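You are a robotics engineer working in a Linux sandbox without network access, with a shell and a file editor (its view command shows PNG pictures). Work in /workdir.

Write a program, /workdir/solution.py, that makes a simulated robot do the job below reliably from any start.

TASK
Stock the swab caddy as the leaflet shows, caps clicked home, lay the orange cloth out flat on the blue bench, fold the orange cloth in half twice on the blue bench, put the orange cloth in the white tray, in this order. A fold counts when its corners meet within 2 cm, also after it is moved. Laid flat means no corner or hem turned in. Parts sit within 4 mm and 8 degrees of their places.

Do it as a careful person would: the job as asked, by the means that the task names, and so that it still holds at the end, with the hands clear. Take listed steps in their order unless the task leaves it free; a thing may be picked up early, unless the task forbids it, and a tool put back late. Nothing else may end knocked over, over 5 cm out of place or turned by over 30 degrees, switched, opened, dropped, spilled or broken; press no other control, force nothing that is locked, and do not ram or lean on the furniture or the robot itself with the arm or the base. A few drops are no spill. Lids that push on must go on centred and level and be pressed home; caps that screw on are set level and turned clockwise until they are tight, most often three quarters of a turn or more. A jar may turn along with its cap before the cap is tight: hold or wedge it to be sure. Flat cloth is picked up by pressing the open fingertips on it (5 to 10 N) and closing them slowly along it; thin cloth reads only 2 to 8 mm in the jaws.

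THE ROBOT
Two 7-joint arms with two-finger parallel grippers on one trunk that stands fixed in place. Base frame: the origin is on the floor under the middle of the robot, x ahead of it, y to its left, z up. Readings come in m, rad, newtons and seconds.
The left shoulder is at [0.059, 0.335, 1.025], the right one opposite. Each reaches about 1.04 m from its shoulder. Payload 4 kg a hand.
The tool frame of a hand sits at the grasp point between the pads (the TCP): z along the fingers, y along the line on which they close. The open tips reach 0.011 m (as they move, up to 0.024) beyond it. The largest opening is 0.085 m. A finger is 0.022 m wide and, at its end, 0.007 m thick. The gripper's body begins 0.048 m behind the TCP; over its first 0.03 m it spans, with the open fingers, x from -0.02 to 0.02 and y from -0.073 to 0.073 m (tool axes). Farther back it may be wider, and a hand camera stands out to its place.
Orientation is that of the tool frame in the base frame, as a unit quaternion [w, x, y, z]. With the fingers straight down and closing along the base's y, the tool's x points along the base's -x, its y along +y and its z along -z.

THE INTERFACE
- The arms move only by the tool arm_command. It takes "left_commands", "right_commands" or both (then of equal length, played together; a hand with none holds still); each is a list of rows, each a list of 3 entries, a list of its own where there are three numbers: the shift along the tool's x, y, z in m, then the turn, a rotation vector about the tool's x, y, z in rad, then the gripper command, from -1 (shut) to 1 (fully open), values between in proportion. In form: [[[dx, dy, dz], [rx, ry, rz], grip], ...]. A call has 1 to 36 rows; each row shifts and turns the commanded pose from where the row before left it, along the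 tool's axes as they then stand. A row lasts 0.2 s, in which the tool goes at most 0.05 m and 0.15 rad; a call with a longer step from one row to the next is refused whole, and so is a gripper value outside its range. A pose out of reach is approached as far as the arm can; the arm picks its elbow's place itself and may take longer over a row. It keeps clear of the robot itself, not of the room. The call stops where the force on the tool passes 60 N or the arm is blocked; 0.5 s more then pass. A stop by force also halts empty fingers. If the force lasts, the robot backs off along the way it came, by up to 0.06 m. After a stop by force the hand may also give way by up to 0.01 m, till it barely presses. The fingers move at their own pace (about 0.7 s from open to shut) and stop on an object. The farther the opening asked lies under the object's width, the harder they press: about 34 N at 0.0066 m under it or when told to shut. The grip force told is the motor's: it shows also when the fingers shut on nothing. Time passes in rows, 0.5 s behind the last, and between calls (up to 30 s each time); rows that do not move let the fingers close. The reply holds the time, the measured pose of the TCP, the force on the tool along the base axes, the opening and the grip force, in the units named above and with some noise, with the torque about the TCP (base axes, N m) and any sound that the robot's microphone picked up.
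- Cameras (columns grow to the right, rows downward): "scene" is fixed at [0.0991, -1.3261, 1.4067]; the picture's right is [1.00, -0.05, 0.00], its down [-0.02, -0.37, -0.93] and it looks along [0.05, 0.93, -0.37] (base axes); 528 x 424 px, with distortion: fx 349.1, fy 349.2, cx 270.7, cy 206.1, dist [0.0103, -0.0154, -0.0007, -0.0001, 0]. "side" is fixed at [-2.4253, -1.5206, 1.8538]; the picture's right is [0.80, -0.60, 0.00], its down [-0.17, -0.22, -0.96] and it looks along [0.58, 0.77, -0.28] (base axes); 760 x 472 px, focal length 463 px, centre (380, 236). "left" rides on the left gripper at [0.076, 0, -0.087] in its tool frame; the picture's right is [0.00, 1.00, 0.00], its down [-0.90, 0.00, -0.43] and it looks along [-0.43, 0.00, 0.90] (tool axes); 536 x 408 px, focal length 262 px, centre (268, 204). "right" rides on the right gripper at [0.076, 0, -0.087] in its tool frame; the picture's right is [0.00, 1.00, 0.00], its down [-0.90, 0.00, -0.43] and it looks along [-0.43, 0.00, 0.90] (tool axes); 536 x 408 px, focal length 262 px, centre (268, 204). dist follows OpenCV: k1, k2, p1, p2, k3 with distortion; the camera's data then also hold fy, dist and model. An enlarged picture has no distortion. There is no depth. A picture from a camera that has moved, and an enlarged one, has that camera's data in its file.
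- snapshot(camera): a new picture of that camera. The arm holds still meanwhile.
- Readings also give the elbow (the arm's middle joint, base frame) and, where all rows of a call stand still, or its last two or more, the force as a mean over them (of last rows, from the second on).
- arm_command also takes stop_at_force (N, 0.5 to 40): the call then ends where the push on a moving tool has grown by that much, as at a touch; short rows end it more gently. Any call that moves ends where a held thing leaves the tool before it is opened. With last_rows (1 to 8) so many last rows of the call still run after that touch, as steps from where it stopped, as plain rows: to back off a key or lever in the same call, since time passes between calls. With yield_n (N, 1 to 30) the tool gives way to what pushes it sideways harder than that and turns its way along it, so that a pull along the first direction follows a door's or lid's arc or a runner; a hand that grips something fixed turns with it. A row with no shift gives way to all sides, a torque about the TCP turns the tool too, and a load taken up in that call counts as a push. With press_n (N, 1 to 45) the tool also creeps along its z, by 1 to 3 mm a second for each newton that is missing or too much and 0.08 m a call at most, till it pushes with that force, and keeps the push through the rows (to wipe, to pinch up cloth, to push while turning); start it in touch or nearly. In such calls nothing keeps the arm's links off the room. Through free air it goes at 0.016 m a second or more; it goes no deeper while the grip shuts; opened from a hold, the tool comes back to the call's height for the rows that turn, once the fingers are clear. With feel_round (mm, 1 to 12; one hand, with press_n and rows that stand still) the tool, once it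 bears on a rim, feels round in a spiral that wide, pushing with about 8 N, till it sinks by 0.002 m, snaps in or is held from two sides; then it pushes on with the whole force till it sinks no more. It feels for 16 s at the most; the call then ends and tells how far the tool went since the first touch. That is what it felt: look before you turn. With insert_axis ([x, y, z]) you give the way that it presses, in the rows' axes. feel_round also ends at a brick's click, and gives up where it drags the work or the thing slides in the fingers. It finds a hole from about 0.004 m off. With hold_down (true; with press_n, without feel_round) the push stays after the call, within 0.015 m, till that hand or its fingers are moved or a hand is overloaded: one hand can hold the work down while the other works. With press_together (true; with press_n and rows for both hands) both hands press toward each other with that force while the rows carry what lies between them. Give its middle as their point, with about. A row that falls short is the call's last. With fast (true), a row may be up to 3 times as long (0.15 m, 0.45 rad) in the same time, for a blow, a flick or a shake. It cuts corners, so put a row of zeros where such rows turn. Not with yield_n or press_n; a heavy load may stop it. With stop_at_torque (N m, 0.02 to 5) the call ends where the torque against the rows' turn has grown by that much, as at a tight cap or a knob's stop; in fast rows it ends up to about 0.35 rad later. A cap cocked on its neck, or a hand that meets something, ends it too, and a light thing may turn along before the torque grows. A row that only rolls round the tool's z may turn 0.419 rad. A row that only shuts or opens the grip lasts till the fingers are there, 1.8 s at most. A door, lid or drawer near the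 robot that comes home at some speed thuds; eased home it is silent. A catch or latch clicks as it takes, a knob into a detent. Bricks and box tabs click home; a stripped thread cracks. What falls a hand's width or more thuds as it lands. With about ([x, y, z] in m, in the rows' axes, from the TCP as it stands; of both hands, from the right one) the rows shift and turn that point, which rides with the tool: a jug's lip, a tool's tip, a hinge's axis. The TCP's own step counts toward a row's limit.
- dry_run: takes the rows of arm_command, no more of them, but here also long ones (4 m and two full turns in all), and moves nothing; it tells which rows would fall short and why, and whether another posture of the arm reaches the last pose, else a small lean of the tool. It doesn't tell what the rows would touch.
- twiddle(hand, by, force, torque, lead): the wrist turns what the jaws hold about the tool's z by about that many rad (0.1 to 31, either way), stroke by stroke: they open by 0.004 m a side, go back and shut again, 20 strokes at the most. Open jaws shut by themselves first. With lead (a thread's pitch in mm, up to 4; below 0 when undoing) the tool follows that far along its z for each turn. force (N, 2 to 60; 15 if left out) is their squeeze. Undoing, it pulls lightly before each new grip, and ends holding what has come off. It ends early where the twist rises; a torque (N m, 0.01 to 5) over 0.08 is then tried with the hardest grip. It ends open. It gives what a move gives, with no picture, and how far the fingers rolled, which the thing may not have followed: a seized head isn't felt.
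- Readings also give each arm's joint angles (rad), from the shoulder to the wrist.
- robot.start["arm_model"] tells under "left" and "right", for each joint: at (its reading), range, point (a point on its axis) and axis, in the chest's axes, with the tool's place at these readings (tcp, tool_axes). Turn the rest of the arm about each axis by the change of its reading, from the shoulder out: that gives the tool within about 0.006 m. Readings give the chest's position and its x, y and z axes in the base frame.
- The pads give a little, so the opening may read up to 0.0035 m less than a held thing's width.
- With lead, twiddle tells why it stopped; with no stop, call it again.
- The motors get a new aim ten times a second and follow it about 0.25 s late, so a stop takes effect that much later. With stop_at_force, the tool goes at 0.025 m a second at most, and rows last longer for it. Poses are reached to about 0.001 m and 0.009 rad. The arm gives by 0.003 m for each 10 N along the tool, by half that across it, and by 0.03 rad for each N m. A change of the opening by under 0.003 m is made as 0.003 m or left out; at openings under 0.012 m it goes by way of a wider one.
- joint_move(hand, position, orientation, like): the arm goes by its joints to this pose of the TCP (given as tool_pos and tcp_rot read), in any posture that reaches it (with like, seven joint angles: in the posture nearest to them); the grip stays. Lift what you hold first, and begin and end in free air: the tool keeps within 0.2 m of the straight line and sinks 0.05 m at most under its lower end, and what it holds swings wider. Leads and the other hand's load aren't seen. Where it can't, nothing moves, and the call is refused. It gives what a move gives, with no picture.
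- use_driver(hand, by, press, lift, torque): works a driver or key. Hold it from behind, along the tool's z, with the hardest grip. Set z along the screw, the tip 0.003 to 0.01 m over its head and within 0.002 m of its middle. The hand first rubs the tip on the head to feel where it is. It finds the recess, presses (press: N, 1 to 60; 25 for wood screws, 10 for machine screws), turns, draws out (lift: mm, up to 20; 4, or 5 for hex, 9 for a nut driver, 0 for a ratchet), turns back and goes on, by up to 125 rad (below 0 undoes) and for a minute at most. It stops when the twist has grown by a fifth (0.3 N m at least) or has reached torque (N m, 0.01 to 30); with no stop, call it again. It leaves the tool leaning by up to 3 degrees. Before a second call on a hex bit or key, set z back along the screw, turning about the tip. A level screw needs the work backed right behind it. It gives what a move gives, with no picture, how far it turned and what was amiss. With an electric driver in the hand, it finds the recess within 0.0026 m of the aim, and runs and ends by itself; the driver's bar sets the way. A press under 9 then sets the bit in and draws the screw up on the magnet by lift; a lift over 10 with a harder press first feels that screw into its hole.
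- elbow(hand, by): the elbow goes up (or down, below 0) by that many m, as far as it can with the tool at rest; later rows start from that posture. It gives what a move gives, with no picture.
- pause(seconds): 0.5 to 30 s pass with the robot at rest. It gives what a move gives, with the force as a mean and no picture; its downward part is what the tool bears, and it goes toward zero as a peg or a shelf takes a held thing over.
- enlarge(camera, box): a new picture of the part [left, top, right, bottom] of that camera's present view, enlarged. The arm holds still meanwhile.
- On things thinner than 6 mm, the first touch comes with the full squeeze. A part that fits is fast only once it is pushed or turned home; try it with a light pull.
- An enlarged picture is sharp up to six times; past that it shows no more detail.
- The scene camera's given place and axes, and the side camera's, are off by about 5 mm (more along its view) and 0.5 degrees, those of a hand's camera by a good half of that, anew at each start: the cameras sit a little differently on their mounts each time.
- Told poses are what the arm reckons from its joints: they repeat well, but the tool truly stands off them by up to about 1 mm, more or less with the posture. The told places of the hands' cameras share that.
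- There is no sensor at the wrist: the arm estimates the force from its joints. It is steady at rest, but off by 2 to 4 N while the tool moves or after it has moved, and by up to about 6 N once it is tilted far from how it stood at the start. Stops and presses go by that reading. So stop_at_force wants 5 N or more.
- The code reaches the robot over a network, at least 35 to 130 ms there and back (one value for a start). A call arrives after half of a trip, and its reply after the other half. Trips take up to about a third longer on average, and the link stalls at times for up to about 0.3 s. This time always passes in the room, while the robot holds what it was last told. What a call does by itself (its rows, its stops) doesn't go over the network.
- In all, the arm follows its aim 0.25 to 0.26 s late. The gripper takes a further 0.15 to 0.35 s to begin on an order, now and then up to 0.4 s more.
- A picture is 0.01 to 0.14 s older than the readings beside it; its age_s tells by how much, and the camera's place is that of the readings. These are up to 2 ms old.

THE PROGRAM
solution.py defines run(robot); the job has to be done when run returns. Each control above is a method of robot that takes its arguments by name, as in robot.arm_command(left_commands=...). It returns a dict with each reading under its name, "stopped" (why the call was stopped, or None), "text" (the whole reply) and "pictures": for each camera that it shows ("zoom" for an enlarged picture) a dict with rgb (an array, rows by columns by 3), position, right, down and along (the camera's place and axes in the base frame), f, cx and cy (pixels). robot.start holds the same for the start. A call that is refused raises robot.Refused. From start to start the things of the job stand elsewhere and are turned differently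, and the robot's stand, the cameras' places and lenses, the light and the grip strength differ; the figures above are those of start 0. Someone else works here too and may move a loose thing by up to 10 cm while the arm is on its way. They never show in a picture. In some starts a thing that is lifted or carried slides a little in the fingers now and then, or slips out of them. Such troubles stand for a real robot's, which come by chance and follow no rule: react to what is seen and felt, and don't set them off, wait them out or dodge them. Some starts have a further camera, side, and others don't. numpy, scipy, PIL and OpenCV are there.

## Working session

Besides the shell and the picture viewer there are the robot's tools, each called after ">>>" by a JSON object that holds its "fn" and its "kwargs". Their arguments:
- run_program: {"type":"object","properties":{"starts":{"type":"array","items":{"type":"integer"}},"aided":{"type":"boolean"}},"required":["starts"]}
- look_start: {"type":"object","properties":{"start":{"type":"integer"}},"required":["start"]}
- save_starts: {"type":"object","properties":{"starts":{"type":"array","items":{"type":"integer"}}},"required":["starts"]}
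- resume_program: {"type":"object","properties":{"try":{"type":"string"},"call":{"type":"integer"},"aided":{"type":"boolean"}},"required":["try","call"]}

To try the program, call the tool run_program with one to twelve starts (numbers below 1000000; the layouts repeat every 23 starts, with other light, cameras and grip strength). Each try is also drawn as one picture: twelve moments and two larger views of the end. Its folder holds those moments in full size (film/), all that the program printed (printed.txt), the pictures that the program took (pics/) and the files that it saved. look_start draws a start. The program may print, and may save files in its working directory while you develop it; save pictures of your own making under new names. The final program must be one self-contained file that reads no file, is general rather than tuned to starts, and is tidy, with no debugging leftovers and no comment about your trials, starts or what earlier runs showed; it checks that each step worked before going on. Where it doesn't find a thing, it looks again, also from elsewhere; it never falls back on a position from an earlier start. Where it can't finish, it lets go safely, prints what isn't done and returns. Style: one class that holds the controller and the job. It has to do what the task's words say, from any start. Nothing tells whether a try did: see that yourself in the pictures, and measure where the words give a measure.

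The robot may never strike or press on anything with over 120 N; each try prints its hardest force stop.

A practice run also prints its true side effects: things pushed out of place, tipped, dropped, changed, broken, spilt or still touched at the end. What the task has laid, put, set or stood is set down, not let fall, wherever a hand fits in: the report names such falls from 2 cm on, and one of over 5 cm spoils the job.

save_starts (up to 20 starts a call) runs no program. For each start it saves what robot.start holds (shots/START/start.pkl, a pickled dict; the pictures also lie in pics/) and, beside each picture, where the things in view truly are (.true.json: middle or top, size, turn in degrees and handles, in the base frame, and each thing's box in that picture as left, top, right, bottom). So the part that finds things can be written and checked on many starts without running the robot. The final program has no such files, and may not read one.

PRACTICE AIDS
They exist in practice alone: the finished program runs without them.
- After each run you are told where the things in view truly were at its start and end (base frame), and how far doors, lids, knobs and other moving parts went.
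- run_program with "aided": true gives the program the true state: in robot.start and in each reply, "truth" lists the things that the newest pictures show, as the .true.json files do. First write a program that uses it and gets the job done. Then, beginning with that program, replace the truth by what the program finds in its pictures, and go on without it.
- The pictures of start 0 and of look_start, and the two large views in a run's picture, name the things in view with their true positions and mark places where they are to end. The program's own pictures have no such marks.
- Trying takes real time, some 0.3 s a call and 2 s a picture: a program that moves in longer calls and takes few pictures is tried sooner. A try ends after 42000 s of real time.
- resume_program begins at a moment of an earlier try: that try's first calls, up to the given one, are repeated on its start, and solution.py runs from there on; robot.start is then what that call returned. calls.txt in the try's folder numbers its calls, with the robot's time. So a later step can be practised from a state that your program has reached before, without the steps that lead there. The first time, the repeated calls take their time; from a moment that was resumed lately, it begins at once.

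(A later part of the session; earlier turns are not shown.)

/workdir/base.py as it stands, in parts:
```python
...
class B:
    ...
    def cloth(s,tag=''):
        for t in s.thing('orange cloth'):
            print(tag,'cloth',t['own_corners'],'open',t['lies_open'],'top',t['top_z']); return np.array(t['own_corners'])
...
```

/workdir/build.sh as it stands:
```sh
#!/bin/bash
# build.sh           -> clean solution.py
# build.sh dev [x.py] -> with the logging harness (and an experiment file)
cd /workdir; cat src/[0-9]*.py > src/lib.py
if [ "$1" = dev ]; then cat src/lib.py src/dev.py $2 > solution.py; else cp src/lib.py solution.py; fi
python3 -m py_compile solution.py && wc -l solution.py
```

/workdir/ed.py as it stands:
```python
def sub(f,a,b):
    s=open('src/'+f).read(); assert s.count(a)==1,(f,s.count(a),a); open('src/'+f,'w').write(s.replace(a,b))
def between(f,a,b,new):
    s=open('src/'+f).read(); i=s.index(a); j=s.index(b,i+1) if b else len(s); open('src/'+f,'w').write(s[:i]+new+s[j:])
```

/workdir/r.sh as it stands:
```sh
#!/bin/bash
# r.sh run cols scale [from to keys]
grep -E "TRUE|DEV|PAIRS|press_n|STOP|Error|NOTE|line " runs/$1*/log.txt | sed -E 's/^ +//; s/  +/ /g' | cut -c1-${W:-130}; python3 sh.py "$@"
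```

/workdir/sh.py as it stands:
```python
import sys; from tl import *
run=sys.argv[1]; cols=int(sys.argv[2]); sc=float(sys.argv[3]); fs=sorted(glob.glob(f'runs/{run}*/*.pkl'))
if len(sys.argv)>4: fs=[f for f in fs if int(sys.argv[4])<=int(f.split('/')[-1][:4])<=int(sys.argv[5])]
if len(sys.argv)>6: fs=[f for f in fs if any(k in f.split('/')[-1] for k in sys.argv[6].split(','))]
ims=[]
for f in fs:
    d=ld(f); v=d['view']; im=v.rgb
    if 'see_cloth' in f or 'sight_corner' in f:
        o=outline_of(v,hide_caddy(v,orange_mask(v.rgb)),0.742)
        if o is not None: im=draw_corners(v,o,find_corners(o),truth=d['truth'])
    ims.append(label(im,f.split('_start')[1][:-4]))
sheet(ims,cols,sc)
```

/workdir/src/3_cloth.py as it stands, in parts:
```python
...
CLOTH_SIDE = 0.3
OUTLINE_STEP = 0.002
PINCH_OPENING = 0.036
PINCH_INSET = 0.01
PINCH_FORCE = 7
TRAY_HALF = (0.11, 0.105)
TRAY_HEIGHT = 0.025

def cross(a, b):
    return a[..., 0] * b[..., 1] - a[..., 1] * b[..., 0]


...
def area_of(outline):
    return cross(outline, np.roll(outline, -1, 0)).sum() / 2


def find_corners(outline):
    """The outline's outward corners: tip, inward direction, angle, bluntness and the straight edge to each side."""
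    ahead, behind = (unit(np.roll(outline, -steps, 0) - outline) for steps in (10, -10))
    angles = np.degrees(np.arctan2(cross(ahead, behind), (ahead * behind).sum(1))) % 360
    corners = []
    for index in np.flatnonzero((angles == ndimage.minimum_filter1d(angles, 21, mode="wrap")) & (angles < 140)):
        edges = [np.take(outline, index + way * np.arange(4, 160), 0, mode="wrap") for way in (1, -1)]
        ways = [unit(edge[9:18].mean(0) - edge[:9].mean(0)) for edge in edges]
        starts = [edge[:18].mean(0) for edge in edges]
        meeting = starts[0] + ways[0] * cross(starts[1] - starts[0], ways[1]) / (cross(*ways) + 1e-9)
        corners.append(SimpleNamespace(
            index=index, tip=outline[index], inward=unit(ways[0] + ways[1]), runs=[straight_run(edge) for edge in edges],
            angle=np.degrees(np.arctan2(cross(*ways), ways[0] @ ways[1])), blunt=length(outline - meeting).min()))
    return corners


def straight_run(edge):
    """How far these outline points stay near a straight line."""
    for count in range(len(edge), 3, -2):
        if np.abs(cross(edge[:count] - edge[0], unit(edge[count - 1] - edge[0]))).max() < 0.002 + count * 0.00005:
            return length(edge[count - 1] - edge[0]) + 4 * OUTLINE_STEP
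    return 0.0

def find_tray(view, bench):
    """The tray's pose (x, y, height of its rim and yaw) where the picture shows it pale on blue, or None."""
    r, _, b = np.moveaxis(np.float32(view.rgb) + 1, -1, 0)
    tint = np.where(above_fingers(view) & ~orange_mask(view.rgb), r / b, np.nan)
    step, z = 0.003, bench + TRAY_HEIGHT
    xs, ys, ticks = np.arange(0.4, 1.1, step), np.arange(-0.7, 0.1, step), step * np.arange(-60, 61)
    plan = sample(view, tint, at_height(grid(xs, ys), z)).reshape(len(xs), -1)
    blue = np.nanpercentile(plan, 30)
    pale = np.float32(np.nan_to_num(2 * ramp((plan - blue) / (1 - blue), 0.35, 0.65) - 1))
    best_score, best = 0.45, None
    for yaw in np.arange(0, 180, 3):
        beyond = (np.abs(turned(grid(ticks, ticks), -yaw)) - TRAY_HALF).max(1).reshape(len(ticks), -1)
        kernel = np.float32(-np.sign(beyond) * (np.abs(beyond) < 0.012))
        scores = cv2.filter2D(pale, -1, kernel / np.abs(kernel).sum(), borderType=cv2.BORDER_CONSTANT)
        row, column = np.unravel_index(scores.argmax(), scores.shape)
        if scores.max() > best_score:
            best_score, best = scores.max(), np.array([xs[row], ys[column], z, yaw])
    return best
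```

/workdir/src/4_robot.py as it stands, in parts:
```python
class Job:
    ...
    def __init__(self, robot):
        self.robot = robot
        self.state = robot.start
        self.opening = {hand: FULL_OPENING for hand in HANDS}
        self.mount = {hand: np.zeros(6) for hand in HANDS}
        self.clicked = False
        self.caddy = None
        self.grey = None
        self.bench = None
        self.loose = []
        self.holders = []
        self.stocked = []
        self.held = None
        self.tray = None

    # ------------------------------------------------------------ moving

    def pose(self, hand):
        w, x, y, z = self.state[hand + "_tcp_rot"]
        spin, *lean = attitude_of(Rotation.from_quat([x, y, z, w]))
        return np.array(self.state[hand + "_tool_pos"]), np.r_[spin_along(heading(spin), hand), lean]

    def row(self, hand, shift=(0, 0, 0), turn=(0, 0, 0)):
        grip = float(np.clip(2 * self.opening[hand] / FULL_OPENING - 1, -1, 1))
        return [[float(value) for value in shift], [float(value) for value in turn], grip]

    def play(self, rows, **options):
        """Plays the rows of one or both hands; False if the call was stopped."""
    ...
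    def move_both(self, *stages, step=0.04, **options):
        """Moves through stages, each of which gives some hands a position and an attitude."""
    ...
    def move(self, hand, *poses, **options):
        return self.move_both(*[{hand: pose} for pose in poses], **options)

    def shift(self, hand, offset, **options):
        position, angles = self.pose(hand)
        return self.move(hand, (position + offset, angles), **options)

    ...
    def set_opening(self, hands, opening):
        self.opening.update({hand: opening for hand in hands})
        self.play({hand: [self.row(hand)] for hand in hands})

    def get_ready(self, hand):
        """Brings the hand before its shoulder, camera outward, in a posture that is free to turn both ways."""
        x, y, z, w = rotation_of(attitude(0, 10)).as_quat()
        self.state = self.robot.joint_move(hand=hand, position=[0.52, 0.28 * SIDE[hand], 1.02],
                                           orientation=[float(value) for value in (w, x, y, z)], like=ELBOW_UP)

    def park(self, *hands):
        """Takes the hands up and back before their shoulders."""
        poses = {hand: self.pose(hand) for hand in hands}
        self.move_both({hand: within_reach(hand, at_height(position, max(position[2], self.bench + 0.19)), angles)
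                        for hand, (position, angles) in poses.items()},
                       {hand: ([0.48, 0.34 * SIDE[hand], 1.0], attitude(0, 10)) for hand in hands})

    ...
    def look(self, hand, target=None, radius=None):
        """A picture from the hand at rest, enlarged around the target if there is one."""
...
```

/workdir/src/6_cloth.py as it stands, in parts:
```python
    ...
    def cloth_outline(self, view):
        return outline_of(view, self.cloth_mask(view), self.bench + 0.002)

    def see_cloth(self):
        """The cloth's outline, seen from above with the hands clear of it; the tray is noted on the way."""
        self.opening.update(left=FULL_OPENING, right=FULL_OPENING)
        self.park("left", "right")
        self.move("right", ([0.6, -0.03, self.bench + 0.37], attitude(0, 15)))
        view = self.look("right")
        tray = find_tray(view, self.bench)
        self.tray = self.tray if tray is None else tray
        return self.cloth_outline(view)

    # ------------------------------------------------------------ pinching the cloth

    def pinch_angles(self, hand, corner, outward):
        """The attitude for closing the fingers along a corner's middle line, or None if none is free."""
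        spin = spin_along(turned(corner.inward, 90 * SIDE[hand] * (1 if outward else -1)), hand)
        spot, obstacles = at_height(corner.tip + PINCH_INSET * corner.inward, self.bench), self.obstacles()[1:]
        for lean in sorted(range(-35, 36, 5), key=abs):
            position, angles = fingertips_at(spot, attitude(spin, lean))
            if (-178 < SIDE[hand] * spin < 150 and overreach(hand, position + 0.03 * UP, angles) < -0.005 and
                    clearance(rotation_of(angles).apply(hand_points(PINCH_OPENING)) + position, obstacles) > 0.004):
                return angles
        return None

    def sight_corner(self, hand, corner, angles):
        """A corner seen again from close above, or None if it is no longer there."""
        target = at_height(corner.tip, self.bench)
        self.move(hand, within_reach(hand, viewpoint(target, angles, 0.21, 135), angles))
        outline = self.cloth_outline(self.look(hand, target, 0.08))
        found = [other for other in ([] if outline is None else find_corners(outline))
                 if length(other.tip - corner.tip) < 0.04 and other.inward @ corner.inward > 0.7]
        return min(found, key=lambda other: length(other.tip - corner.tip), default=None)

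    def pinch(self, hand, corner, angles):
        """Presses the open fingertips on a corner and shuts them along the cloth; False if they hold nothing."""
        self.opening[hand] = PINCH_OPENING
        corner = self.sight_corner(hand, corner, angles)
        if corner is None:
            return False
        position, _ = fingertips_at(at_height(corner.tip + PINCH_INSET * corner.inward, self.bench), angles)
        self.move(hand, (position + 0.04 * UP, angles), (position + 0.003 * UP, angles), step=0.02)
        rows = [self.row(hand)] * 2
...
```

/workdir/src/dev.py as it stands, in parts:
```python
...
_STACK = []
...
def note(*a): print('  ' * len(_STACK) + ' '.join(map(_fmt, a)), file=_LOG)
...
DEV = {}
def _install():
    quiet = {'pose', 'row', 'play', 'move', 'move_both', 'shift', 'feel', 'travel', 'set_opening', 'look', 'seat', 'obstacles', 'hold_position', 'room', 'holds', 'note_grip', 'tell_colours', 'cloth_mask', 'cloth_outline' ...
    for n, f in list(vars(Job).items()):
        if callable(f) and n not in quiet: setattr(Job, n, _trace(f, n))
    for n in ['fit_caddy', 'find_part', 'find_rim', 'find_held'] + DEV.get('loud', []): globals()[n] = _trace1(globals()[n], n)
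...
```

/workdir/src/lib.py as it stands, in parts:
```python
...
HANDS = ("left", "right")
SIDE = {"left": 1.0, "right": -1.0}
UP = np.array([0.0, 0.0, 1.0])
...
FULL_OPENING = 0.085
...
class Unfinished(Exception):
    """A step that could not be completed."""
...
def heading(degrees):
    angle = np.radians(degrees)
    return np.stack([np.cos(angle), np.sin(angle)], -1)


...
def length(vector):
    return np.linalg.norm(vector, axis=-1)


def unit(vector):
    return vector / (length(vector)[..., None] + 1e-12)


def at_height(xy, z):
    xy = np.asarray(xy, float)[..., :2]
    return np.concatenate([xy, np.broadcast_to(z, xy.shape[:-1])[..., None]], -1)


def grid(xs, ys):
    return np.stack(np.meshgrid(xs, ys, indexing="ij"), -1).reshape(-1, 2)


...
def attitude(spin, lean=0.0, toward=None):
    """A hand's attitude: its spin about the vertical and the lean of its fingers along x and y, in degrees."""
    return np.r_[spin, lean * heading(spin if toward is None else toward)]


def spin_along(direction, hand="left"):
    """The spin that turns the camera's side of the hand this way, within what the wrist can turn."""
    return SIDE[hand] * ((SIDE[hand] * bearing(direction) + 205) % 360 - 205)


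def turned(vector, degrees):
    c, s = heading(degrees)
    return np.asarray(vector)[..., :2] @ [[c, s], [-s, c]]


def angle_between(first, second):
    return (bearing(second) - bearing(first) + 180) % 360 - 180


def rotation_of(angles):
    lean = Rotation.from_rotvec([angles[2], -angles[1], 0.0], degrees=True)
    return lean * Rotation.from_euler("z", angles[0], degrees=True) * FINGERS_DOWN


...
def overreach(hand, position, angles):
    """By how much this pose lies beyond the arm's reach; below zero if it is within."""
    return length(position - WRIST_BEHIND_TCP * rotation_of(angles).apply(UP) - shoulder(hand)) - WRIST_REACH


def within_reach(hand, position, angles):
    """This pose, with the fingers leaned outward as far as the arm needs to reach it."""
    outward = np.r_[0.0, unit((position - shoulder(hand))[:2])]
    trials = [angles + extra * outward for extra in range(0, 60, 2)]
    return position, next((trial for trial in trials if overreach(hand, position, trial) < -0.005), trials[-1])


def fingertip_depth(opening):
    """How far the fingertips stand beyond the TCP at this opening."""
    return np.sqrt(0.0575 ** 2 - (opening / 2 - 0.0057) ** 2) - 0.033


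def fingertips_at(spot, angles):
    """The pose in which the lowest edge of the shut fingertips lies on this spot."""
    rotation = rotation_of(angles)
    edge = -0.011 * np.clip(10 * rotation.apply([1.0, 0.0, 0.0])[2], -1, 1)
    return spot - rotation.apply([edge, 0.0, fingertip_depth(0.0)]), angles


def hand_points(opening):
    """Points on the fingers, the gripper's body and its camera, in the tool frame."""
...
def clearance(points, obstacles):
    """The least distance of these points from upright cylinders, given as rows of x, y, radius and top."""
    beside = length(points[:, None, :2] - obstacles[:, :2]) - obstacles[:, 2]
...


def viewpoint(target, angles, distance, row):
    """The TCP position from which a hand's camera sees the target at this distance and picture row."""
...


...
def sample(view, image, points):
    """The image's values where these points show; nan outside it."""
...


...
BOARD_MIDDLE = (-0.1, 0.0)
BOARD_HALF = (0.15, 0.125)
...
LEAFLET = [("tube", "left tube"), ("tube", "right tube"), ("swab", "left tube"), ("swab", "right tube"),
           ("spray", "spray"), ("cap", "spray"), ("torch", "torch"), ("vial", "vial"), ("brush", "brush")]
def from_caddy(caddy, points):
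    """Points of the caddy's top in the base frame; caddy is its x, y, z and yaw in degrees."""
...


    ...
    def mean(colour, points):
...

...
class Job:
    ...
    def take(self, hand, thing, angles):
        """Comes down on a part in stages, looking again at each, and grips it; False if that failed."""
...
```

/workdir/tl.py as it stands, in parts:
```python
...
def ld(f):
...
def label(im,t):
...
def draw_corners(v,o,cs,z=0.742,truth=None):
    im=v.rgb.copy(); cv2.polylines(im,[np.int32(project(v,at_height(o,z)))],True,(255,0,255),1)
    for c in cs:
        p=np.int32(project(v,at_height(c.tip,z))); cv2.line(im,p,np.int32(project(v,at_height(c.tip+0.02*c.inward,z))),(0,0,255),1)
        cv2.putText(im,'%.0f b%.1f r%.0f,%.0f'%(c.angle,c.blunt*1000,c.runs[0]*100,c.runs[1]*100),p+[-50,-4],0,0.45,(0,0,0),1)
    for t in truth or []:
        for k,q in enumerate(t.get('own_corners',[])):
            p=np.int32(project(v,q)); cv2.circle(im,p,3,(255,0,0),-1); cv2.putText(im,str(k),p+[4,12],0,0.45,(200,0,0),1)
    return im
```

```bash
cd /workdir && python3 - <<'E'
from ed import *
between('3_cloth.py','def find_corners(','def find_tray(','''def find_corners(outline):
    """The outline's outward corners, each with its index, tip, inward direction and angle."""
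    ahead, behind = (unit(np.roll(outline, -steps, 0) - outline) for steps in (10, -10))
    angles = np.degrees(np.arctan2(cross(ahead, behind), (ahead * behind).sum(1))) % 360
    corners = []
    for index in np.flatnonzero((angles == ndimage.minimum_filter1d(angles, 21, mode="wrap")) & (angles < 140)):
        edges = [np.take(outline, index + way * np.arange(4, 28), 0, mode="wrap") for way in (1, -1)]
        ways = [unit(edge[12:].mean(0) - edge[:12].mean(0)) for edge in edges]
        corners.append(SimpleNamespace(index=index, tip=outline[index], inward=unit(ways[0] + ways[1]),
                                       angle=angle_between(*ways) % 360))
    return [corner for corner in corners if corner.angle < 150]


def edge_point(outline, index):
    """A point of the outline, described as a corner of 180 degrees."""
    points = np.take(outline, index + np.arange(-7, 8), 0, mode="wrap")
    return SimpleNamespace(index=index % len(outline), tip=points[7], inward=turned(unit(points[-1] - points[0]), 90),
                           angle=180.0)


def edge_end(outline, index, way, longest):
    """The corner or point at which the edge that runs this way from an outline point is no longer straight."""
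    edge = np.take(outline, index + way * np.arange(int(longest / OUTLINE_STEP) + 20), 0, mode="wrap") - outline[index]
    count = next(count for count in range(len(edge), 0, -1)
                 if np.abs(cross(edge[:count], unit(edge[count - 1]))).max() < 0.018)
    ends = [corner for corner in find_corners(outline)
            if max(count - 35, 10) < way * (corner.index - index) % len(outline) < count]
    return min(ends, key=lambda corner: corner.angle, default=edge_point(outline, index + way * (count - 20)))


def find_hems(outline):
    """The straight edges that begin at a square corner, best first, as their two ends in anticlockwise order."""
    hems = []
    for corner in find_corners(outline):
        for way in (1, -1):
            end = edge_end(outline, corner.index, way, CLOTH_SIDE)
            span = (end.tip - corner.tip) * way
            if abs(corner.angle - 90) < 16 and 0.16 < length(span) < CLOTH_SIDE + 0.03:
                worth = length(span) - 0.001 * (abs(corner.angle - 90) + min(abs(end.angle - 90), 40))
                hems.append((worth - 0.06 * unit(span)[1], (corner, end)[::way]))
    return [ends for _, ends in sorted(hems, key=lambda hem: -hem[0])]


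def fit_rectangle(outline):
    """The corners of the least rectangle round an outline, anticlockwise from the near left one."""
    box = np.float64(cv2.boxPoints(cv2.minAreaRect(np.float32(outline))))
    box = box if area_of(box) > 0 else box[::-1]
    return np.roll(box, -np.argmax(box[:, 1] - box[:, 0]), 0)


def find_bench_edge(view, bench):
    """The x at which the blue top begins."""
    xs = np.arange(0.35, 0.8, 0.002)
    r, g, b = sample(view, view.rgb, at_height(grid(xs, np.linspace(-0.3, 0.3, 31)), bench)).T
    blue = ((b > 1.1 * r) & (b > g) & (b > 90)).reshape(len(xs), -1).mean(1)
    return xs[np.argmax(ndimage.minimum_filter1d(blue, 7, origin=-3) > 0.35)]


''')
sub('4_robot.py','        self.tray = None\n','        self.tray = None\n        self.front = None\n')
between('6_cloth.py','    def see_cloth(',None,'''    def see_cloth(self):
        """The cloth's outline from above, with the hands clear of it; the tray and the bench are noted on the way."""
        self.opening.update(left=FULL_OPENING, right=FULL_OPENING)
        self.park("left", "right")
        self.move("right", ([0.63, -0.03, self.bench + 0.37], attitude(0, 18)))
        view = self.look("right")
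        tray = find_tray(view, self.bench)
        self.tray = self.tray if tray is None else tray
        self.front = self.front or find_bench_edge(view, self.bench)
        return self.cloth_outline(view)

    def lane(self):
        """The y of the middle of the free strip of bench between the caddy's board and the tray."""
        square = grid([-1, 1], [-1, 1])
        board = from_caddy(self.caddy, BOARD_MIDDLE + square * BOARD_HALF)[:, 1].min()
        tray = -np.inf if self.tray is None else from_caddy(self.tray, square * TRAY_HALF)[:, 1].max()
        return max((board + tray) / 2, board - CLOTH_SIDE / 2 - 0.04)

    # ------------------------------------------------------------ pinching the cloth

    def pinch_angles(self, hand, corner, facing):
        """The attitude for shutting the fingers along a corner's middle line, the camera facing this way; or None."""
        spin = spin_along(turned(corner.inward, np.copysign(90, cross(corner.inward, facing))), hand)
        spot, obstacles = at_height(corner.tip + PINCH_INSET * corner.inward, self.bench), self.obstacles()[1:]
        for lean in sorted(range(-35, 36, 5), key=abs):
            position, angles = fingertips_at(spot, attitude(spin, lean))
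            if (-195 < SIDE[hand] * spin < 150 and overreach(hand, position + 0.05 * UP, angles) < -0.003 and
                    clearance(rotation_of(angles).apply(hand_points(PINCH_OPENING)) + position, obstacles) > 0.004):
                return angles
        return None

    def sight_corner(self, hand, corner):
        """A corner seen again from close above, and the outline; None for it if it is no longer there."""
        outline = self.cloth_outline(self.look(hand, at_height(corner.tip, self.bench), 0.08))
        if outline is None:
            return None
        nearest = edge_point(outline, np.argmin(length(outline - corner.tip)))
        found = [other for other in (find_corners(outline) if corner.angle < 180 else []) + [nearest]
                 if length(other.tip - corner.tip) < 0.025 and other.inward @ corner.inward > 0.8]
        return found[0] if found else None

    def pinch(self, hand, corner, angles):
        """Presses the open fingertips on a corner and shuts them along the cloth; False if they hold nothing."""
        def above(rise):
            return fingertips_at(at_height(corner.tip + PINCH_INSET * corner.inward, self.bench + rise), angles)

        self.opening[hand] = PINCH_OPENING
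        self.move(hand, within_reach(hand, *above(0.13)), within_reach(hand, *above(0.08)))
        corner = self.sight_corner(hand, corner)
        if corner is None:
            return False
        self.move(hand, above(0.04), above(0.003), step=0.02)
        rows = [self.row(hand)] * 2
        for self.opening[hand] in np.linspace(PINCH_OPENING, 0.0, 10)[1:]:
            rows.append(self.row(hand))
        if not self.play({hand: rows + [self.row(hand)] * 2}, press_n=PINCH_FORCE):
            self.set_opening([hand], 0.0)
        return self.has_cloth(hand)

    def has_cloth(self, hand):
        return self.opening[hand] == 0 and 0.0007 < self.state[hand + "_opening"] < 0.014

    def fingertips(self, hand):
        position, angles = self.pose(hand)
        return position + fingertip_depth(0.0) * rotation_of(angles).apply(UP)

    def plan_pair(self, ends):
        """For two ends of an edge, the corner and attitude of each hand; None if they cannot both be pinched."""
        corners = dict(zip(HANDS, sorted(ends, key=lambda corner: -corner.tip[1])))
        span = corners["left"].tip - corners["right"].tip
        outward = span if length(span) < NARROW else -span
        plan = {hand: (corners[hand], self.pinch_angles(hand, corners[hand], SIDE[hand] * outward)) for hand in HANDS}
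        return plan if unit(span)[1] > 0.4 and all(angles is not None for _, angles in plan.values()) else None

    def pinch_pair(self, plan):
        """Pinches with one hand and then the other; False if either holds nothing."""
        self.move_both({hand: within_reach(hand, at_height(corner.tip + [-0.03, 0.1 * SIDE[hand]], self.bench + 0.22), angles)
                        for hand, (corner, angles) in plan.items()})
        for hand, (corner, angles) in plan.items():
            if not self.pinch(hand, corner, angles):
                return False
            self.shift(hand, 0.006 * UP)
        return True

    def abreast(self, x, y, height, chord, lean=0.0, way=0.0, sweep=0.0):
        """Poses for both hands side by side, their fingertips a chord apart about this point and facing this way."""
        poses = {}
        for hand in HANDS:
            spot = at_height([x, y] + SIDE[hand] * chord / 2 * heading(way + 90), self.bench + height)
            spin = way + self.facing * SIDE[hand] * 90 + SIDE[hand] * sweep
            poses[hand] = within_reach(hand, *fingertips_at(spot, attitude(spin, lean, way)))
        return poses

    # ------------------------------------------------------------ laying the cloth flat

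    def stretch(self):
        """Lifts the cloth between both hands and draws it taut; gives the length at which it just goes slack."""
        chord = length(self.fingertips("left") - self.fingertips("right")) - 0.01
        x, y = self.front + 0.05, self.lane()
        self.move_both({hand: within_reach(hand, at_height(self.pose(hand)[0], self.bench + 0.2), self.pose(hand)[1])
                        for hand in HANDS}, self.abreast(x, y, 0.33, chord), step=0.025)
        self.move_both(self.abreast(x, y, 0.33, 0.44), step=0.004, stop_at_force=5)
        return length(self.fingertips("left") - self.fingertips("right")) - 0.022

    def spread(self, lead):
        """Draws the cloth that hangs from both hands up over the bench's edge, which combs it out, and lets go."""
        chord, y = self.stretch(), self.lane()
        way = -SIDE[lead] * np.degrees(np.arccos(min(0.27 / chord, 1.0)))
        end = self.front + CLOTH_SIDE - 0.005 - chord / 2 * abs(heading(way)[1])
        self.move_both(self.abreast(self.front - 0.11, y, 0.33, chord), self.abreast(self.front - 0.11, y, 0.1, chord),
                       self.abreast(self.front, y, 0.08, chord), self.abreast(self.front + 0.1, y, 0.07, chord, 5),
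                       self.abreast(end - 0.015, y, 0.02, chord, 22, way, SWEEP), self.abreast(end, y, 0.008, chord, 25, way, SWEEP),
                       step=0.02)
        self.set_opening(HANDS, 0.025)
        self.move_both(self.abreast(end, y, 0.06, chord, 25, way, SWEEP), step=0.015)

    def open_up(self, outline):
        """Trails the heap out from its sharpest corner, takes an edge near the far end and spreads it between them."""
        corners = sorted(find_corners(outline), key=lambda corner: corner.angle)
        trials = ((hand, corner, self.pinch_angles(hand, corner, facing)) for corner in corners for hand in HANDS
                  for facing in ([-1, 0], [1, 0]) for facing in [np.array(facing)])
        hand, corner, angles = next((trial for trial in trials if trial[2] is not None), (None, None, None))
        if hand is None:
            raise Unfinished("no corner of the cloth can be reached")
        other, side = HANDS[hand == "left"], SIDE[hand]
        self.park(other)
        if not self.pinch(hand, corner, angles):
            return
        x, y, hanging = self.front + 0.13, self.lane(), attitude(-90 * side)
        self.move(hand, within_reach(hand, self.pose(hand)[0] + 0.15 * UP, angles),
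                  *[within_reach(hand, np.array([x, y + side * aside, self.bench + height]), hanging)
                    for aside, height in ((-0.08, 0.46), (-0.04, 0.39), (0.22, 0.17))], step=0.02)
        self.move(other, (viewpoint(np.array([x, y - 0.04 * side, self.bench]), attitude(0, 15), 0.3, 130), attitude(0, 15)))
        outline = self.cloth_outline(self.look(other))
        corner = edge_end(outline, np.argmin(side * outline[:, 1]), -int(side), 0.11)
        angles = self.pinch_angles(other, corner, np.array([0, side]))
        self.facing = -1
        if self.pinch(other, corner, angles):
            self.spread(hand)

    def lay_flat(self):
        for _ in range(ROUNDS):
            outline = self.see_cloth()
            plan = next(filter(None, map(self.plan_pair, find_hems(outline))), None)
            if plan is None:
                self.open_up(outline)
            else:
                self.facing = 1 if length(plan["left"][0].tip - plan["right"][0].tip) < NARROW else -1
                if self.pinch_pair(plan):
                    self.spread("left")

''')
sub('3_cloth.py','PINCH_FORCE = 7\n','PINCH_FORCE = 7\nNARROW = 0.235\n')
sub('dev.py',"'raise_hands',","'park','lane','fingertips','abreast','plan_pair',")
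E
python3 - <<'E'
s=open('tl.py').read(); s=s.replace("'%.0f b%.1f r%.0f,%.0f'%(c.angle,c.blunt*1000,c.runs[0]*100,c.runs[1]*100),p+[-50,-4]","'%.0f'%c.angle,p+[-10,-4]"); open('tl.py','w').write(s)
s=open('sh.py').read(); s=s.replace("if 'see_cloth' in f or 'sight_corner' in f:","if 'see_cloth' in f or 'sight_corner' in f or 'open_up' in f:").replace("ims.append(label(im,","ims.append(label(im[:260] if 'see_cloth' in f or 'open_up' in f else im,"); open('sh.py','w').write(s)
E
cat > x_cl.py <<'E'
def C(job, tag='', snap=None):
    if snap: job.robot.snapshot(camera=snap)
    for t in job.robot.truth or []:
        if t['name']=='orange cloth':
            note('TRUE',tag,str(np.round(np.array(t['own_corners'])*1000-[0,0,740]).astype(int).tolist()).replace(' ',''),'open',t['lies_open'],'top',round(t['top_z']*1000-740), {k:v for k,v in t.items() if k not in ('name','centre','corners','top_z','own_corners','lies_open','box')} or '')
            return np.array(t['own_corners'])
def adopt(job):
    for h in HANDS: job.opening[h]=job.state[h+'_opening'] if job.state[h+'_grip_force']<5 else 0.0
    job.bench=0.74
def shot(job,hand,target,radius,tag):
    _STACK.append(tag); v=job.look(hand,np.array(target),radius); _STACK.pop(); return C(job,tag)
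def pairs(c,P):
    note('PAIRS',*['%.0f/%.0f'%(1000*length((c[i]-c[j])[:2]),1000*length(c[i]-c[j])) for i,j in P])
def sides(job,c,tag,ks):
    job.park(*HANDS)
    for k in ks:
        h='right' if c[k][1]<0 else 'left'; a=attitude(-40*SIDE[h],50); tg=at_height(c[k],0.75)
        job.move(h,within_reach(h,viewpoint(tg,a,0.3,130),a)); shot(job,h,tg,0.06,tag); job.park(h)
def pretend(job,stocked=True):
    job.bench=0.74; job.caddy=np.array([.81,.29,.782,0.]); job.stocked=list(LEAFLET) if stocked else []; job.holders=[(np.array([-0.21,-0.086]),0.076),(np.array([-0.21,-0.032]),0.076)]
def after_see(o,job):
    C(job,'seen')
    if o is not None:
        b=fit_rectangle(o); note('NOTE area %.3f'%(area_of(o)/0.09),'sides',np.round(1000*length(b-np.roll(b,-1,0))),'gaps',np.round([1000*length(o-q).min() for q in b]),'front %.3f lane %.3f'%(job.front,job.lane()))
DEV.update(after_see_cloth=after_see, after_stretch=lambda r,job: note('NOTE chord',r))
SWEEP=0; ROUNDS=3
E
cat > x1.py <<'E'
def main(job):
    pretend(job,False)
    for h in HANDS: job.get_ready(h)
    job.lay_flat(); job.see_cloth()
DEV.update(main=main)
E
./build.sh dev "x_cl.py x1.py"
```

```text
1326 solution.py
```

>>> {"fn": "run_program", "kwargs": {"starts": [1,0], "aided": true}}

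```text
start 1: the program ran to its end; ended at 206 s after 78 calls; force stops 0; side effects: none; picture: runs/038_start1/film.png
truly, at the start (base frame, m): alcohol spray middle [0.685, 0.375, 0.799], turned -90.0 degrees; swab tube middle [0.6, 0.375, 0.785], turned -90.0 degrees; swab tube middle [0.6, 0.325, 0.785], turned -90.0 degrees; inspection torch middle [0.685, 0.25, 0.79], turned -90.0 degrees; die brush middle [0.689, 0.19, 0.754], turned -90.0 degrees; test strip vial middle [0.733, 0.33, 0.776], turned -90.0 degrees; spray cap middle [0.685, 0.312, 0.762], turned -90.0 degrees; test swab middle [0.6, 0.257, 0.786], turned -90.0 degrees; test swab middle [0.603, 0.204, 0.786], turned -90.0 degrees; orange cloth middle [0.745, -0.082, 0.76], its own corners [[0.823, -0.037, 0.741], [0.801, -0.12, 0.741], [0.777, -0.111, 0.785], [0.708, 0.019, 0.741]], 24% lying open; blue bench top [0.81, 0.05, 0.74], turned -90.0 degrees; white tray top [0.743, -0.4, 0.744], turned -65.0 degrees; caddy board middle [0.71, 0.29, 0.769], turned -90.0 degrees; swab caddy middle [0.81, 0.29, 0.765], turned -90.0 degrees; cloth tray middle [0.743, -0.4, 0.752], turned -65.0 degrees
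truly, at the end (base frame, m): alcohol spray middle [0.685, 0.375, 0.799], turned -90.0 degrees; swab tube middle [0.6, 0.375, 0.785], turned -90.0 degrees; swab tube middle [0.6, 0.325, 0.785], turned -90.0 degrees; inspection torch middle [0.685, 0.25, 0.79], turned -90.0 degrees; die brush middle [0.689, 0.19, 0.754], turned -90.0 degrees; test strip vial middle [0.733, 0.33, 0.776], turned -90.0 degrees; spray cap middle [0.685, 0.312, 0.762], turned -90.0 degrees; test swab middle [0.6, 0.257, 0.786], turned -90.0 degrees; test swab middle [0.603, 0.204, 0.786], turned -90.0 degrees; orange cloth middle [0.688, -0.048, 0.743], its own corners [[0.542, 0.074, 0.741], [0.551, -0.101, 0.754], [0.785, -0.053, 0.742], [0.812, 0.066, 0.756]], 78% lying open; blue bench top [0.81, 0.05, 0.74], turned -90.0 degrees; white tray top [0.743, -0.4, 0.744], turned -65.0 degrees; caddy board middle [0.71, 0.29, 0.769], turned -90.0 degrees; swab caddy middle [0.81, 0.29, 0.765], turned -90.0 degrees
truly, parts that move: pink mailer front wall turns from 90 (shut) to 0 (open) degrees: 0 at the start, 0 to 0 on the way, 0 at the end

start 0: the program ran to its end; ended at 197 s after 71 calls; force stops 0; side effects: none; picture: runs/038_start0/film.png
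truly, at the start (base frame, m): alcohol spray middle [0.685, 0.375, 0.799], turned -90.0 degrees; swab tube middle [0.6, 0.375, 0.785], turned -90.0 degrees; swab tube middle [0.6, 0.325, 0.785], turned -90.0 degrees; inspection torch middle [0.685, 0.25, 0.79], turned -90.0 degrees; die brush middle [0.689, 0.19, 0.754], turned -90.0 degrees; test strip vial middle [0.733, 0.33, 0.776], turned -90.0 degrees; spray cap middle [0.685, 0.312, 0.762], turned -90.0 degrees; test swab middle [0.599, 0.258, 0.786], turned -90.0 degrees; test swab middle [0.602, 0.204, 0.786], turned -90.0 degrees; orange cloth middle [0.745, -0.081, 0.76], its own corners [[0.823, -0.037, 0.741], [0.801, -0.12, 0.741], [0.777, -0.109, 0.786], [0.709, 0.019, 0.741]], 24% lying open; blue bench top [0.81, 0.05, 0.74], turned -90.0 degrees; white tray top [0.756, -0.316, 0.744], turned -116.0 degrees; caddy board middle [0.71, 0.29, 0.769], turned -90.0 degrees; swab caddy middle [0.81, 0.29, 0.765], turned -90.0 degrees
truly, at the end (base frame, m): alcohol spray middle [0.685, 0.375, 0.799], turned -90.0 degrees; swab tube middle [0.6, 0.375, 0.785], turned -90.0 degrees; swab tube middle [0.6, 0.325, 0.785], turned -90.0 degrees; inspection torch middle [0.685, 0.25, 0.79], turned -90.0 degrees; die brush middle [0.689, 0.19, 0.754], turned -90.0 degrees; test strip vial middle [0.733, 0.33, 0.776], turned -90.0 degrees; spray cap middle [0.685, 0.312, 0.762], turned -90.0 degrees; test swab middle [0.599, 0.258, 0.786], turned -90.0 degrees; test swab middle [0.602, 0.204, 0.786], turned -90.0 degrees; orange cloth middle [0.653, 0.01, 0.741], its own corners [[0.815, 0.127, 0.753], [0.74, -0.108, 0.741], [0.492, -0.11, 0.732], [0.54, 0.172, 0.741]], 98% lying open; blue bench top [0.81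, 0.05, 0.74], turned -90.0 degrees; white tray top [0.756, -0.316, 0.744], turned -116.0 degrees; caddy board middle [0.71, 0.29, 0.769], turned -90.0 degrees; swab caddy middle [0.81, 0.29, 0.765], turned -90.0 degrees
```

```bash
cd /workdir && sed -i 's/grep -E "TRUE|DEV|PAIRS|press_n|STOP|Error|NOTE|line "/grep -h -E "${G:-TRUE|DEV|PAIRS|Error|NOTE|line |< pinch |Unfin}"/' r.sh; W=150 ./r.sh 038 5 0.6 0 999 see_cloth,open_up
```

```text
TRUE seen [[823,-37,1],[801,-120,1],[777,-109,46],[709,19,1]] open 0.24 top 59 
NOTE area 0.221 sides [184. 159. 184. 159.] gaps [34. 35. 14. 38.] front 0.510 lane -0.001
< pinch True
< pinch True
NOTE chord 0.3066
TRUE seen [[536,67,1],[579,-133,9],[587,1,4],[806,91,34]] open 0.57 top 34 
NOTE area 0.537 sides [249. 293. 249. 293.] gaps [ 3. 3. 153. 27.] front 0.510 lane -0.001
< pinch True
< pinch True
NOTE chord 0.221
TRUE seen [[829,122,13],[763,-115,1],[511,-131,1],[545,163,1]] open 0.98 top 13 
NOTE area 0.955 sides [298. 299. 298. 299.] gaps [ 5. 5. 35. 8.] front 0.510 lane -0.001
< pinch True
< pinch False
TRUE seen [[815,127,13],[740,-108,1],[492,-110,-8],[540,172,1]] open 0.98 top 13 
NOTE area 0.956 sides [300. 301. 300. 301.] gaps [13. 14. 34. 10.] front 0.510 lane -0.001
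TRUE seen [[823,-37,1],[801,-120,1],[777,-111,45],[708,19,1]] open 0.24 top 58 
NOTE area 0.212 sides [182. 156. 182. 156.] gaps [33. 38. 13. 38.] front 0.508 lane -0.025
< pinch True
< pinch True
NOTE chord 0.3121
TRUE seen [[558,24,1],[627,-154,13],[571,-20,3],[774,87,27]] open 0.45 top 36 
NOTE area 0.410 sides [244. 253. 244. 253.] gaps [ 4. 16. 152. 5.] front 0.508 lane -0.025
< pinch True
< pinch True
NOTE chord 0.2362
TRUE seen [[783,109,16],[748,-154,17],[646,-76,1],[547,29,1]] open 0.62 top 33 
NOTE area 0.582 sides [273. 258. 273. 258.] gaps [54. 57. 16. 3.] front 0.508 lane -0.025
< pinch True
< pinch True
NOTE chord 0.1542
TRUE seen [[542,74,1],[551,-101,14],[785,-53,2],[812,66,16]] open 0.78 top 21 
NOTE area 0.719 sides [233. 292. 233. 292.] gaps [ 9. 5. 30. 17.] front 0.508 lane -0.025
```

View /workdir/v/m.png

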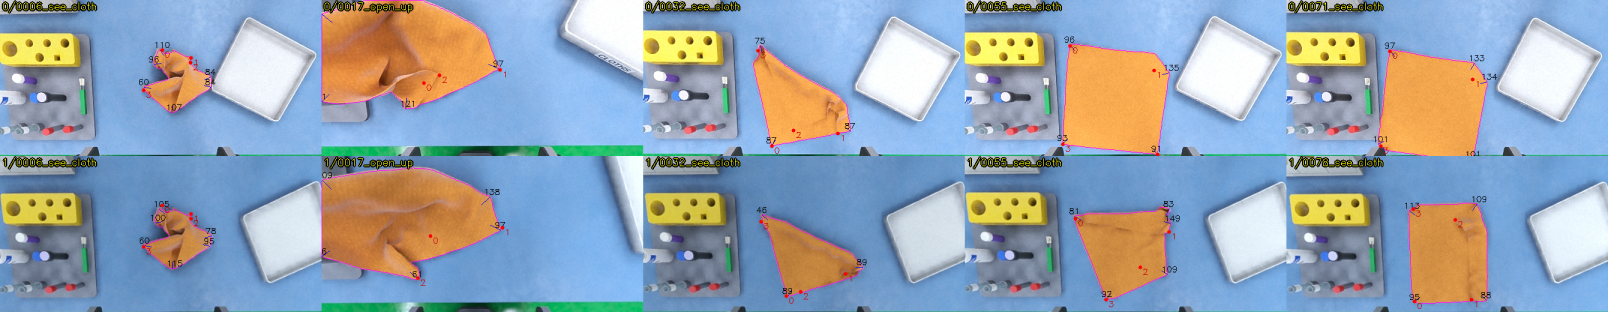

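```bash
cd /workdir && python3 - <<'E'
from ed import *
between('6_cloth.py','    def spread(self','    def open_up(','''    def spread(self, lead):
        """Draws the cloth up over the bench's edge, which combs it out, taking new corners till it holds a whole side."""
        for tries_left in (2, 1, 0):
            chord, y, other = self.stretch(), self.lane(), HANDS[lead == "left"]
            way = -SIDE[lead] * np.degrees(np.arccos(min(0.27 / chord, 1.0)))
            y += SIDE[lead] * max(0.25 - chord, 0.0) / 2 * (self.facing < 0)
            end = self.front + CLOTH_SIDE + 0.005 - chord / 2 * abs(heading(way)[1])
            self.move_both(self.abreast(self.front - 0.11, y, 0.33, chord), self.abreast(self.front - 0.11, y, 0.1, chord),
                           self.abreast(self.front, y, 0.08, chord), self.abreast(self.front + 0.1, y, 0.07, chord, 5),
                           self.abreast(end - 0.015, y, 0.02, chord, 22, way, SWEEP),
                           self.abreast(end, y, 0.008, chord, 25, way, SWEEP), step=0.02)
            if abs(chord - SIDE_CHORD) < 0.015 or not tries_left:
                break
            self.release(other)
            if not self.pinch_neighbour(other, lead):
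                break
            lead = other
        self.release(*HANDS)

    def release(self, *hands):
        """Opens the fingers a little and lifts them off the cloth."""
        self.set_opening(hands, 0.025)
        self.move_both({hand: within_reach(hand, self.pose(hand)[0] + 0.06 * UP, self.pose(hand)[1]) for hand in hands},
                       step=0.015)

    def see_beside(self, hand):
        """The outline of the cloth while the other hand holds it, seen from this hand's side of the lane."""
        position, angles = self.pose(hand)
        self.move(hand, within_reach(hand, at_height(position, max(position[2], self.bench + 0.17)), angles),
                  ([self.front + 0.07, self.lane() + 0.07 * SIDE[hand], self.bench + 0.22], attitude(0, 12)))
        return self.cloth_outline(self.look(hand))

    def pinch_neighbour(self, hand, holder):
        """Pinches the square corner that lies a side's length from where the other hand holds; False if that failed."""
        held = self.fingertips(holder)[:2]
        corners = [corner for corner in find_corners(self.see_beside(hand))
                   if abs(corner.angle - 90) < 20 and 0.2 < length(corner.tip - held) < CLOTH_SIDE + 0.02]
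        corner = max(corners, key=lambda corner: SIDE[holder] * corner.tip[1], default=None)
        angles = corner and self.pinch_angles(hand, corner, held - corner.tip)
        self.facing = -1
        return angles is not None and self.pinch(hand, corner, angles)

''')
sub('6_cloth.py','''        self.move(other, (viewpoint(np.array([x, y - 0.04 * side, self.bench]), attitude(0, 15), 0.3, 130), attitude(0, 15)))
        outline = self.cloth_outline(self.look(other))
''','''        outline = self.see_beside(other)
''')
sub('6_cloth.py','''self.spread("left")''','''self.spread(min(HANDS, key=lambda hand: abs(plan[hand][0].angle - 90)))''')
sub('3_cloth.py','NARROW = 0.235\n','NARROW = 0.235\nSIDE_CHORD = 0.265\n')
E
sed -i "s/or 'open_up' in f/or 'see_beside' in f/g" sh.py; sed -i 's/ROUNDS=3/ROUNDS=1/' x_cl.py; cat >> x_cl.py <<'E'
DEV.update(after_see_beside=lambda o,job,h: C(job,'beside'))
E
./build.sh dev "x_cl.py x1.py"; cat > t.py <<'E'
from tl import *
for f in sorted(glob.glob('runs/033*/*see_cloth.pkl')):
    d=ld(f); v=d['view']; print(f,find_bench_edge(v,0.74), np.int32(sample(v,v.rgb,at_height(grid(np.arange(0.505,0.53,0.005),[0]),0.74))).tolist())
E
python3 t.py
```

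```text
1357 solution.py
runs/033_start0/0032_see_cloth.pkl 0.5100000000000001 [[6, 102, 54], [79, 142, 153], [133, 178, 227], [136, 180, 229], [134, 176, 227], [134, 177, 226]]
runs/033_start1/0032_see_cloth.pkl 0.5080000000000001 [[19, 84, 74], [106, 152, 196], [104, 150, 198], [105, 149, 198], [106, 150, 198], [107, 149, 199]]
runs/033_start12/0032_see_cloth.pkl 0.5120000000000001 [[2, 94, 46], [26, 96, 76], [127, 172, 218], [130, 174, 227], [131, 174, 225], [130, 172, 225]]
runs/033_start14/0032_see_cloth.pkl 0.5100000000000001 [[8, 106, 62], [100, 157, 182], [152, 198, 254], [153, 198, 255], [152, 197, 254], [150, 195, 253]]
runs/033_start18/0032_see_cloth.pkl 0.5100000000000001 [[2, 87, 41], [50, 109, 116], [129, 169, 218], [133, 169, 219], [133, 172, 220], [135, 171, 222]]
runs/033_start7/0032_see_cloth.pkl 0.396 [[11, 126, 76], [109, 175, 197], [160, 208, 255], [160, 207, 254], [160, 206, 254], [160, 206, 254]]
```

>>> {"fn": "run_program", "kwargs": {"starts": [1,0], "aided": true}}

```text
start 1: the program ran to its end; ended at 131 s after 46 calls; force stops 0; side effects: none; picture: runs/039_start1/film.png
truly, at the start (base frame, m): alcohol spray middle [0.685, 0.375, 0.799], turned -90.0 degrees; swab tube middle [0.6, 0.375, 0.785], turned -90.0 degrees; swab tube middle [0.6, 0.325, 0.785], turned -90.0 degrees; inspection torch middle [0.685, 0.25, 0.79], turned -90.0 degrees; die brush middle [0.689, 0.19, 0.754], turned -90.0 degrees; test strip vial middle [0.733, 0.33, 0.776], turned -90.0 degrees; spray cap middle [0.685, 0.312, 0.762], turned -90.0 degrees; test swab middle [0.6, 0.257, 0.786], turned -90.0 degrees; test swab middle [0.603, 0.204, 0.786], turned -90.0 degrees; orange cloth middle [0.745, -0.082, 0.76], its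 own corners [[0.823, -0.037, 0.741], [0.801, -0.12, 0.741], [0.777, -0.111, 0.785], [0.708, 0.019, 0.741]], 24% lying open; blue bench top [0.81, 0.05, 0.74], turned -90.0 degrees; white tray top [0.743, -0.4, 0.744], turned -65.0 degrees; caddy board middle [0.71, 0.29, 0.769], turned -90.0 degrees; swab caddy middle [0.81, 0.29, 0.765], turned -90.0 degrees; cloth tray middle [0.743, -0.4, 0.752], turned -65.0 degrees
truly, at the end (base frame, m): alcohol spray middle [0.685, 0.375, 0.799], turned -90.0 degrees; swab tube middle [0.6, 0.375, 0.785], turned -90.0 degrees; swab tube middle [0.6, 0.325, 0.785], turned -90.0 degrees; inspection torch middle [0.685, 0.25, 0.79], turned -90.0 degrees; die brush middle [0.689, 0.19, 0.754], turned -90.0 degrees; test strip vial middle [0.733, 0.33, 0.776], turned -90.0 degrees; spray cap middle [0.685, 0.312, 0.762], turned -90.0 degrees; test swab middle [0.6, 0.257, 0.786], turned -90.0 degrees; test swab middle [0.603, 0.204, 0.786], turned -90.0 degrees; orange cloth middle [0.718, -0.005, 0.742], its own corners [[0.84, -0.159, 0.751], [0.551, -0.13, 0.741], [0.605, 0.163, 0.741], [0.841, 0.117, 0.741]], 92% lying open; blue bench top [0.81, 0.05, 0.74], turned -90.0 degrees; white tray top [0.743, -0.4, 0.744], turned -65.0 degrees; caddy board middle [0.71, 0.29, 0.769], turned -90.0 degrees; swab caddy middle [0.81, 0.29, 0.765], turned -90.0 degrees
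truly, parts that move: pink mailer front wall turns from 90 (shut) to 0 (open) degrees: 0 at the start, 0 to 0 on the way, 0 at the end

start 0: the program ran to its end; ended at 108 s after 37 calls; force stops 0; side effects: none; picture: runs/039_start0/film.png
truly, at the start (base frame, m): alcohol spray middle [0.685, 0.375, 0.799], turned -90.0 degrees; swab tube middle [0.6, 0.375, 0.785], turned -90.0 degrees; swab tube middle [0.6, 0.325, 0.785], turned -90.0 degrees; inspection torch middle [0.685, 0.25, 0.79], turned -90.0 degrees; die brush middle [0.689, 0.19, 0.754], turned -90.0 degrees; test strip vial middle [0.733, 0.33, 0.776], turned -90.0 degrees; spray cap middle [0.685, 0.312, 0.762], turned -90.0 degrees; test swab middle [0.599, 0.258, 0.786], turned -90.0 degrees; test swab middle [0.602, 0.204, 0.786], turned -90.0 degrees; orange cloth middle [0.745, -0.081, 0.76], its own corners [[0.823, -0.037, 0.741], [0.801, -0.12, 0.741], [0.777, -0.109, 0.786], [0.709, 0.019, 0.741]], 24% lying open; blue bench top [0.81, 0.05, 0.74], turned -90.0 degrees; white tray top [0.756, -0.316, 0.744], turned -116.0 degrees; caddy board middle [0.71, 0.29, 0.769], turned -90.0 degrees; swab caddy middle [0.81, 0.29, 0.765], turned -90.0 degrees
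truly, at the end (base frame, m): alcohol spray middle [0.685, 0.375, 0.799], turned -90.0 degrees; swab tube middle [0.6, 0.375, 0.785], turned -90.0 degrees; swab tube middle [0.6, 0.325, 0.785], turned -90.0 degrees; inspection torch middle [0.685, 0.25, 0.79], turned -90.0 degrees; die brush middle [0.689, 0.19, 0.754], turned -90.0 degrees; test strip vial middle [0.733, 0.33, 0.776], turned -90.0 degrees; spray cap middle [0.685, 0.312, 0.762], turned -90.0 degrees; test swab middle [0.599, 0.258, 0.786], turned -90.0 degrees; test swab middle [0.602, 0.204, 0.786], turned -90.0 degrees; orange cloth middle [0.758, 0.063, 0.754], its own corners [[0.723, 0.034, 0.76], [0.871, 0.092, 0.741], [0.643, 0.137, 0.741], [0.8, 0.111, 0.762]], 32% lying open; blue bench top [0.81, 0.05, 0.74], turned -90.0 degrees; white tray top [0.756, -0.316, 0.744], turned -116.0 degrees; caddy board middle [0.71, 0.29, 0.769], turned -90.0 degrees; swab caddy middle [0.81, 0.29, 0.765], turned -90.0 degrees
truly, parts that move: pink mailer back wall turns from 90 (shut) to 0 (open) degrees: -0 at the start, -0 to -0 on the way, -0 at the end
```

```bash
cd /workdir && W=150 ./r.sh 039 4 0.7 7 999 see_cloth,see_beside
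```

```text
TRUE seen [[823,-37,1],[801,-120,1],[777,-109,46],[709,19,1]] open 0.24 top 59 
NOTE area 0.221 sides [184. 159. 184. 159.] gaps [34. 35. 14. 38.] front 0.510 lane -0.001
< pinch True
TRUE beside [[632,65,1],[667,-74,2],[663,16,12],[640,181,153]] open 0.35 top 158 
< pinch True
NOTE chord 0.3142
TRUE beside [[723,34,20],[869,95,1],[646,137,1],[794,106,15]] open 0.31 top 48 
TRUE seen [[723,34,20],[871,92,1],[643,137,1],[800,111,22]] open 0.32 top 48 
NOTE area 0.296 sides [203. 207. 203. 207.] gaps [88. 66. 18. 13.] front 0.510 lane -0.001
TRUE seen [[823,-37,1],[801,-120,1],[777,-111,45],[708,19,1]] open 0.24 top 58 
NOTE area 0.212 sides [182. 156. 182. 156.] gaps [33. 38. 13. 38.] front 0.508 lane -0.025
< pinch True
TRUE beside [[640,44,1],[668,-96,1],[598,43,1],[631,168,150]] open 0.36 top 153 
< pinch True
NOTE chord 0.3102
TRUE beside [[552,73,1],[623,-214,1],[604,21,2],[798,90,17]] open 0.57 top 29 
< pinch True
NOTE chord 0.2583
TRUE seen [[840,-159,11],[551,-130,1],[605,163,1],[841,117,1]] open 0.92 top 25 
NOTE area 0.871 sides [294. 291. 294. 291.] gaps [11. 4. 16. 42.] front 0.508 lane -0.025
```

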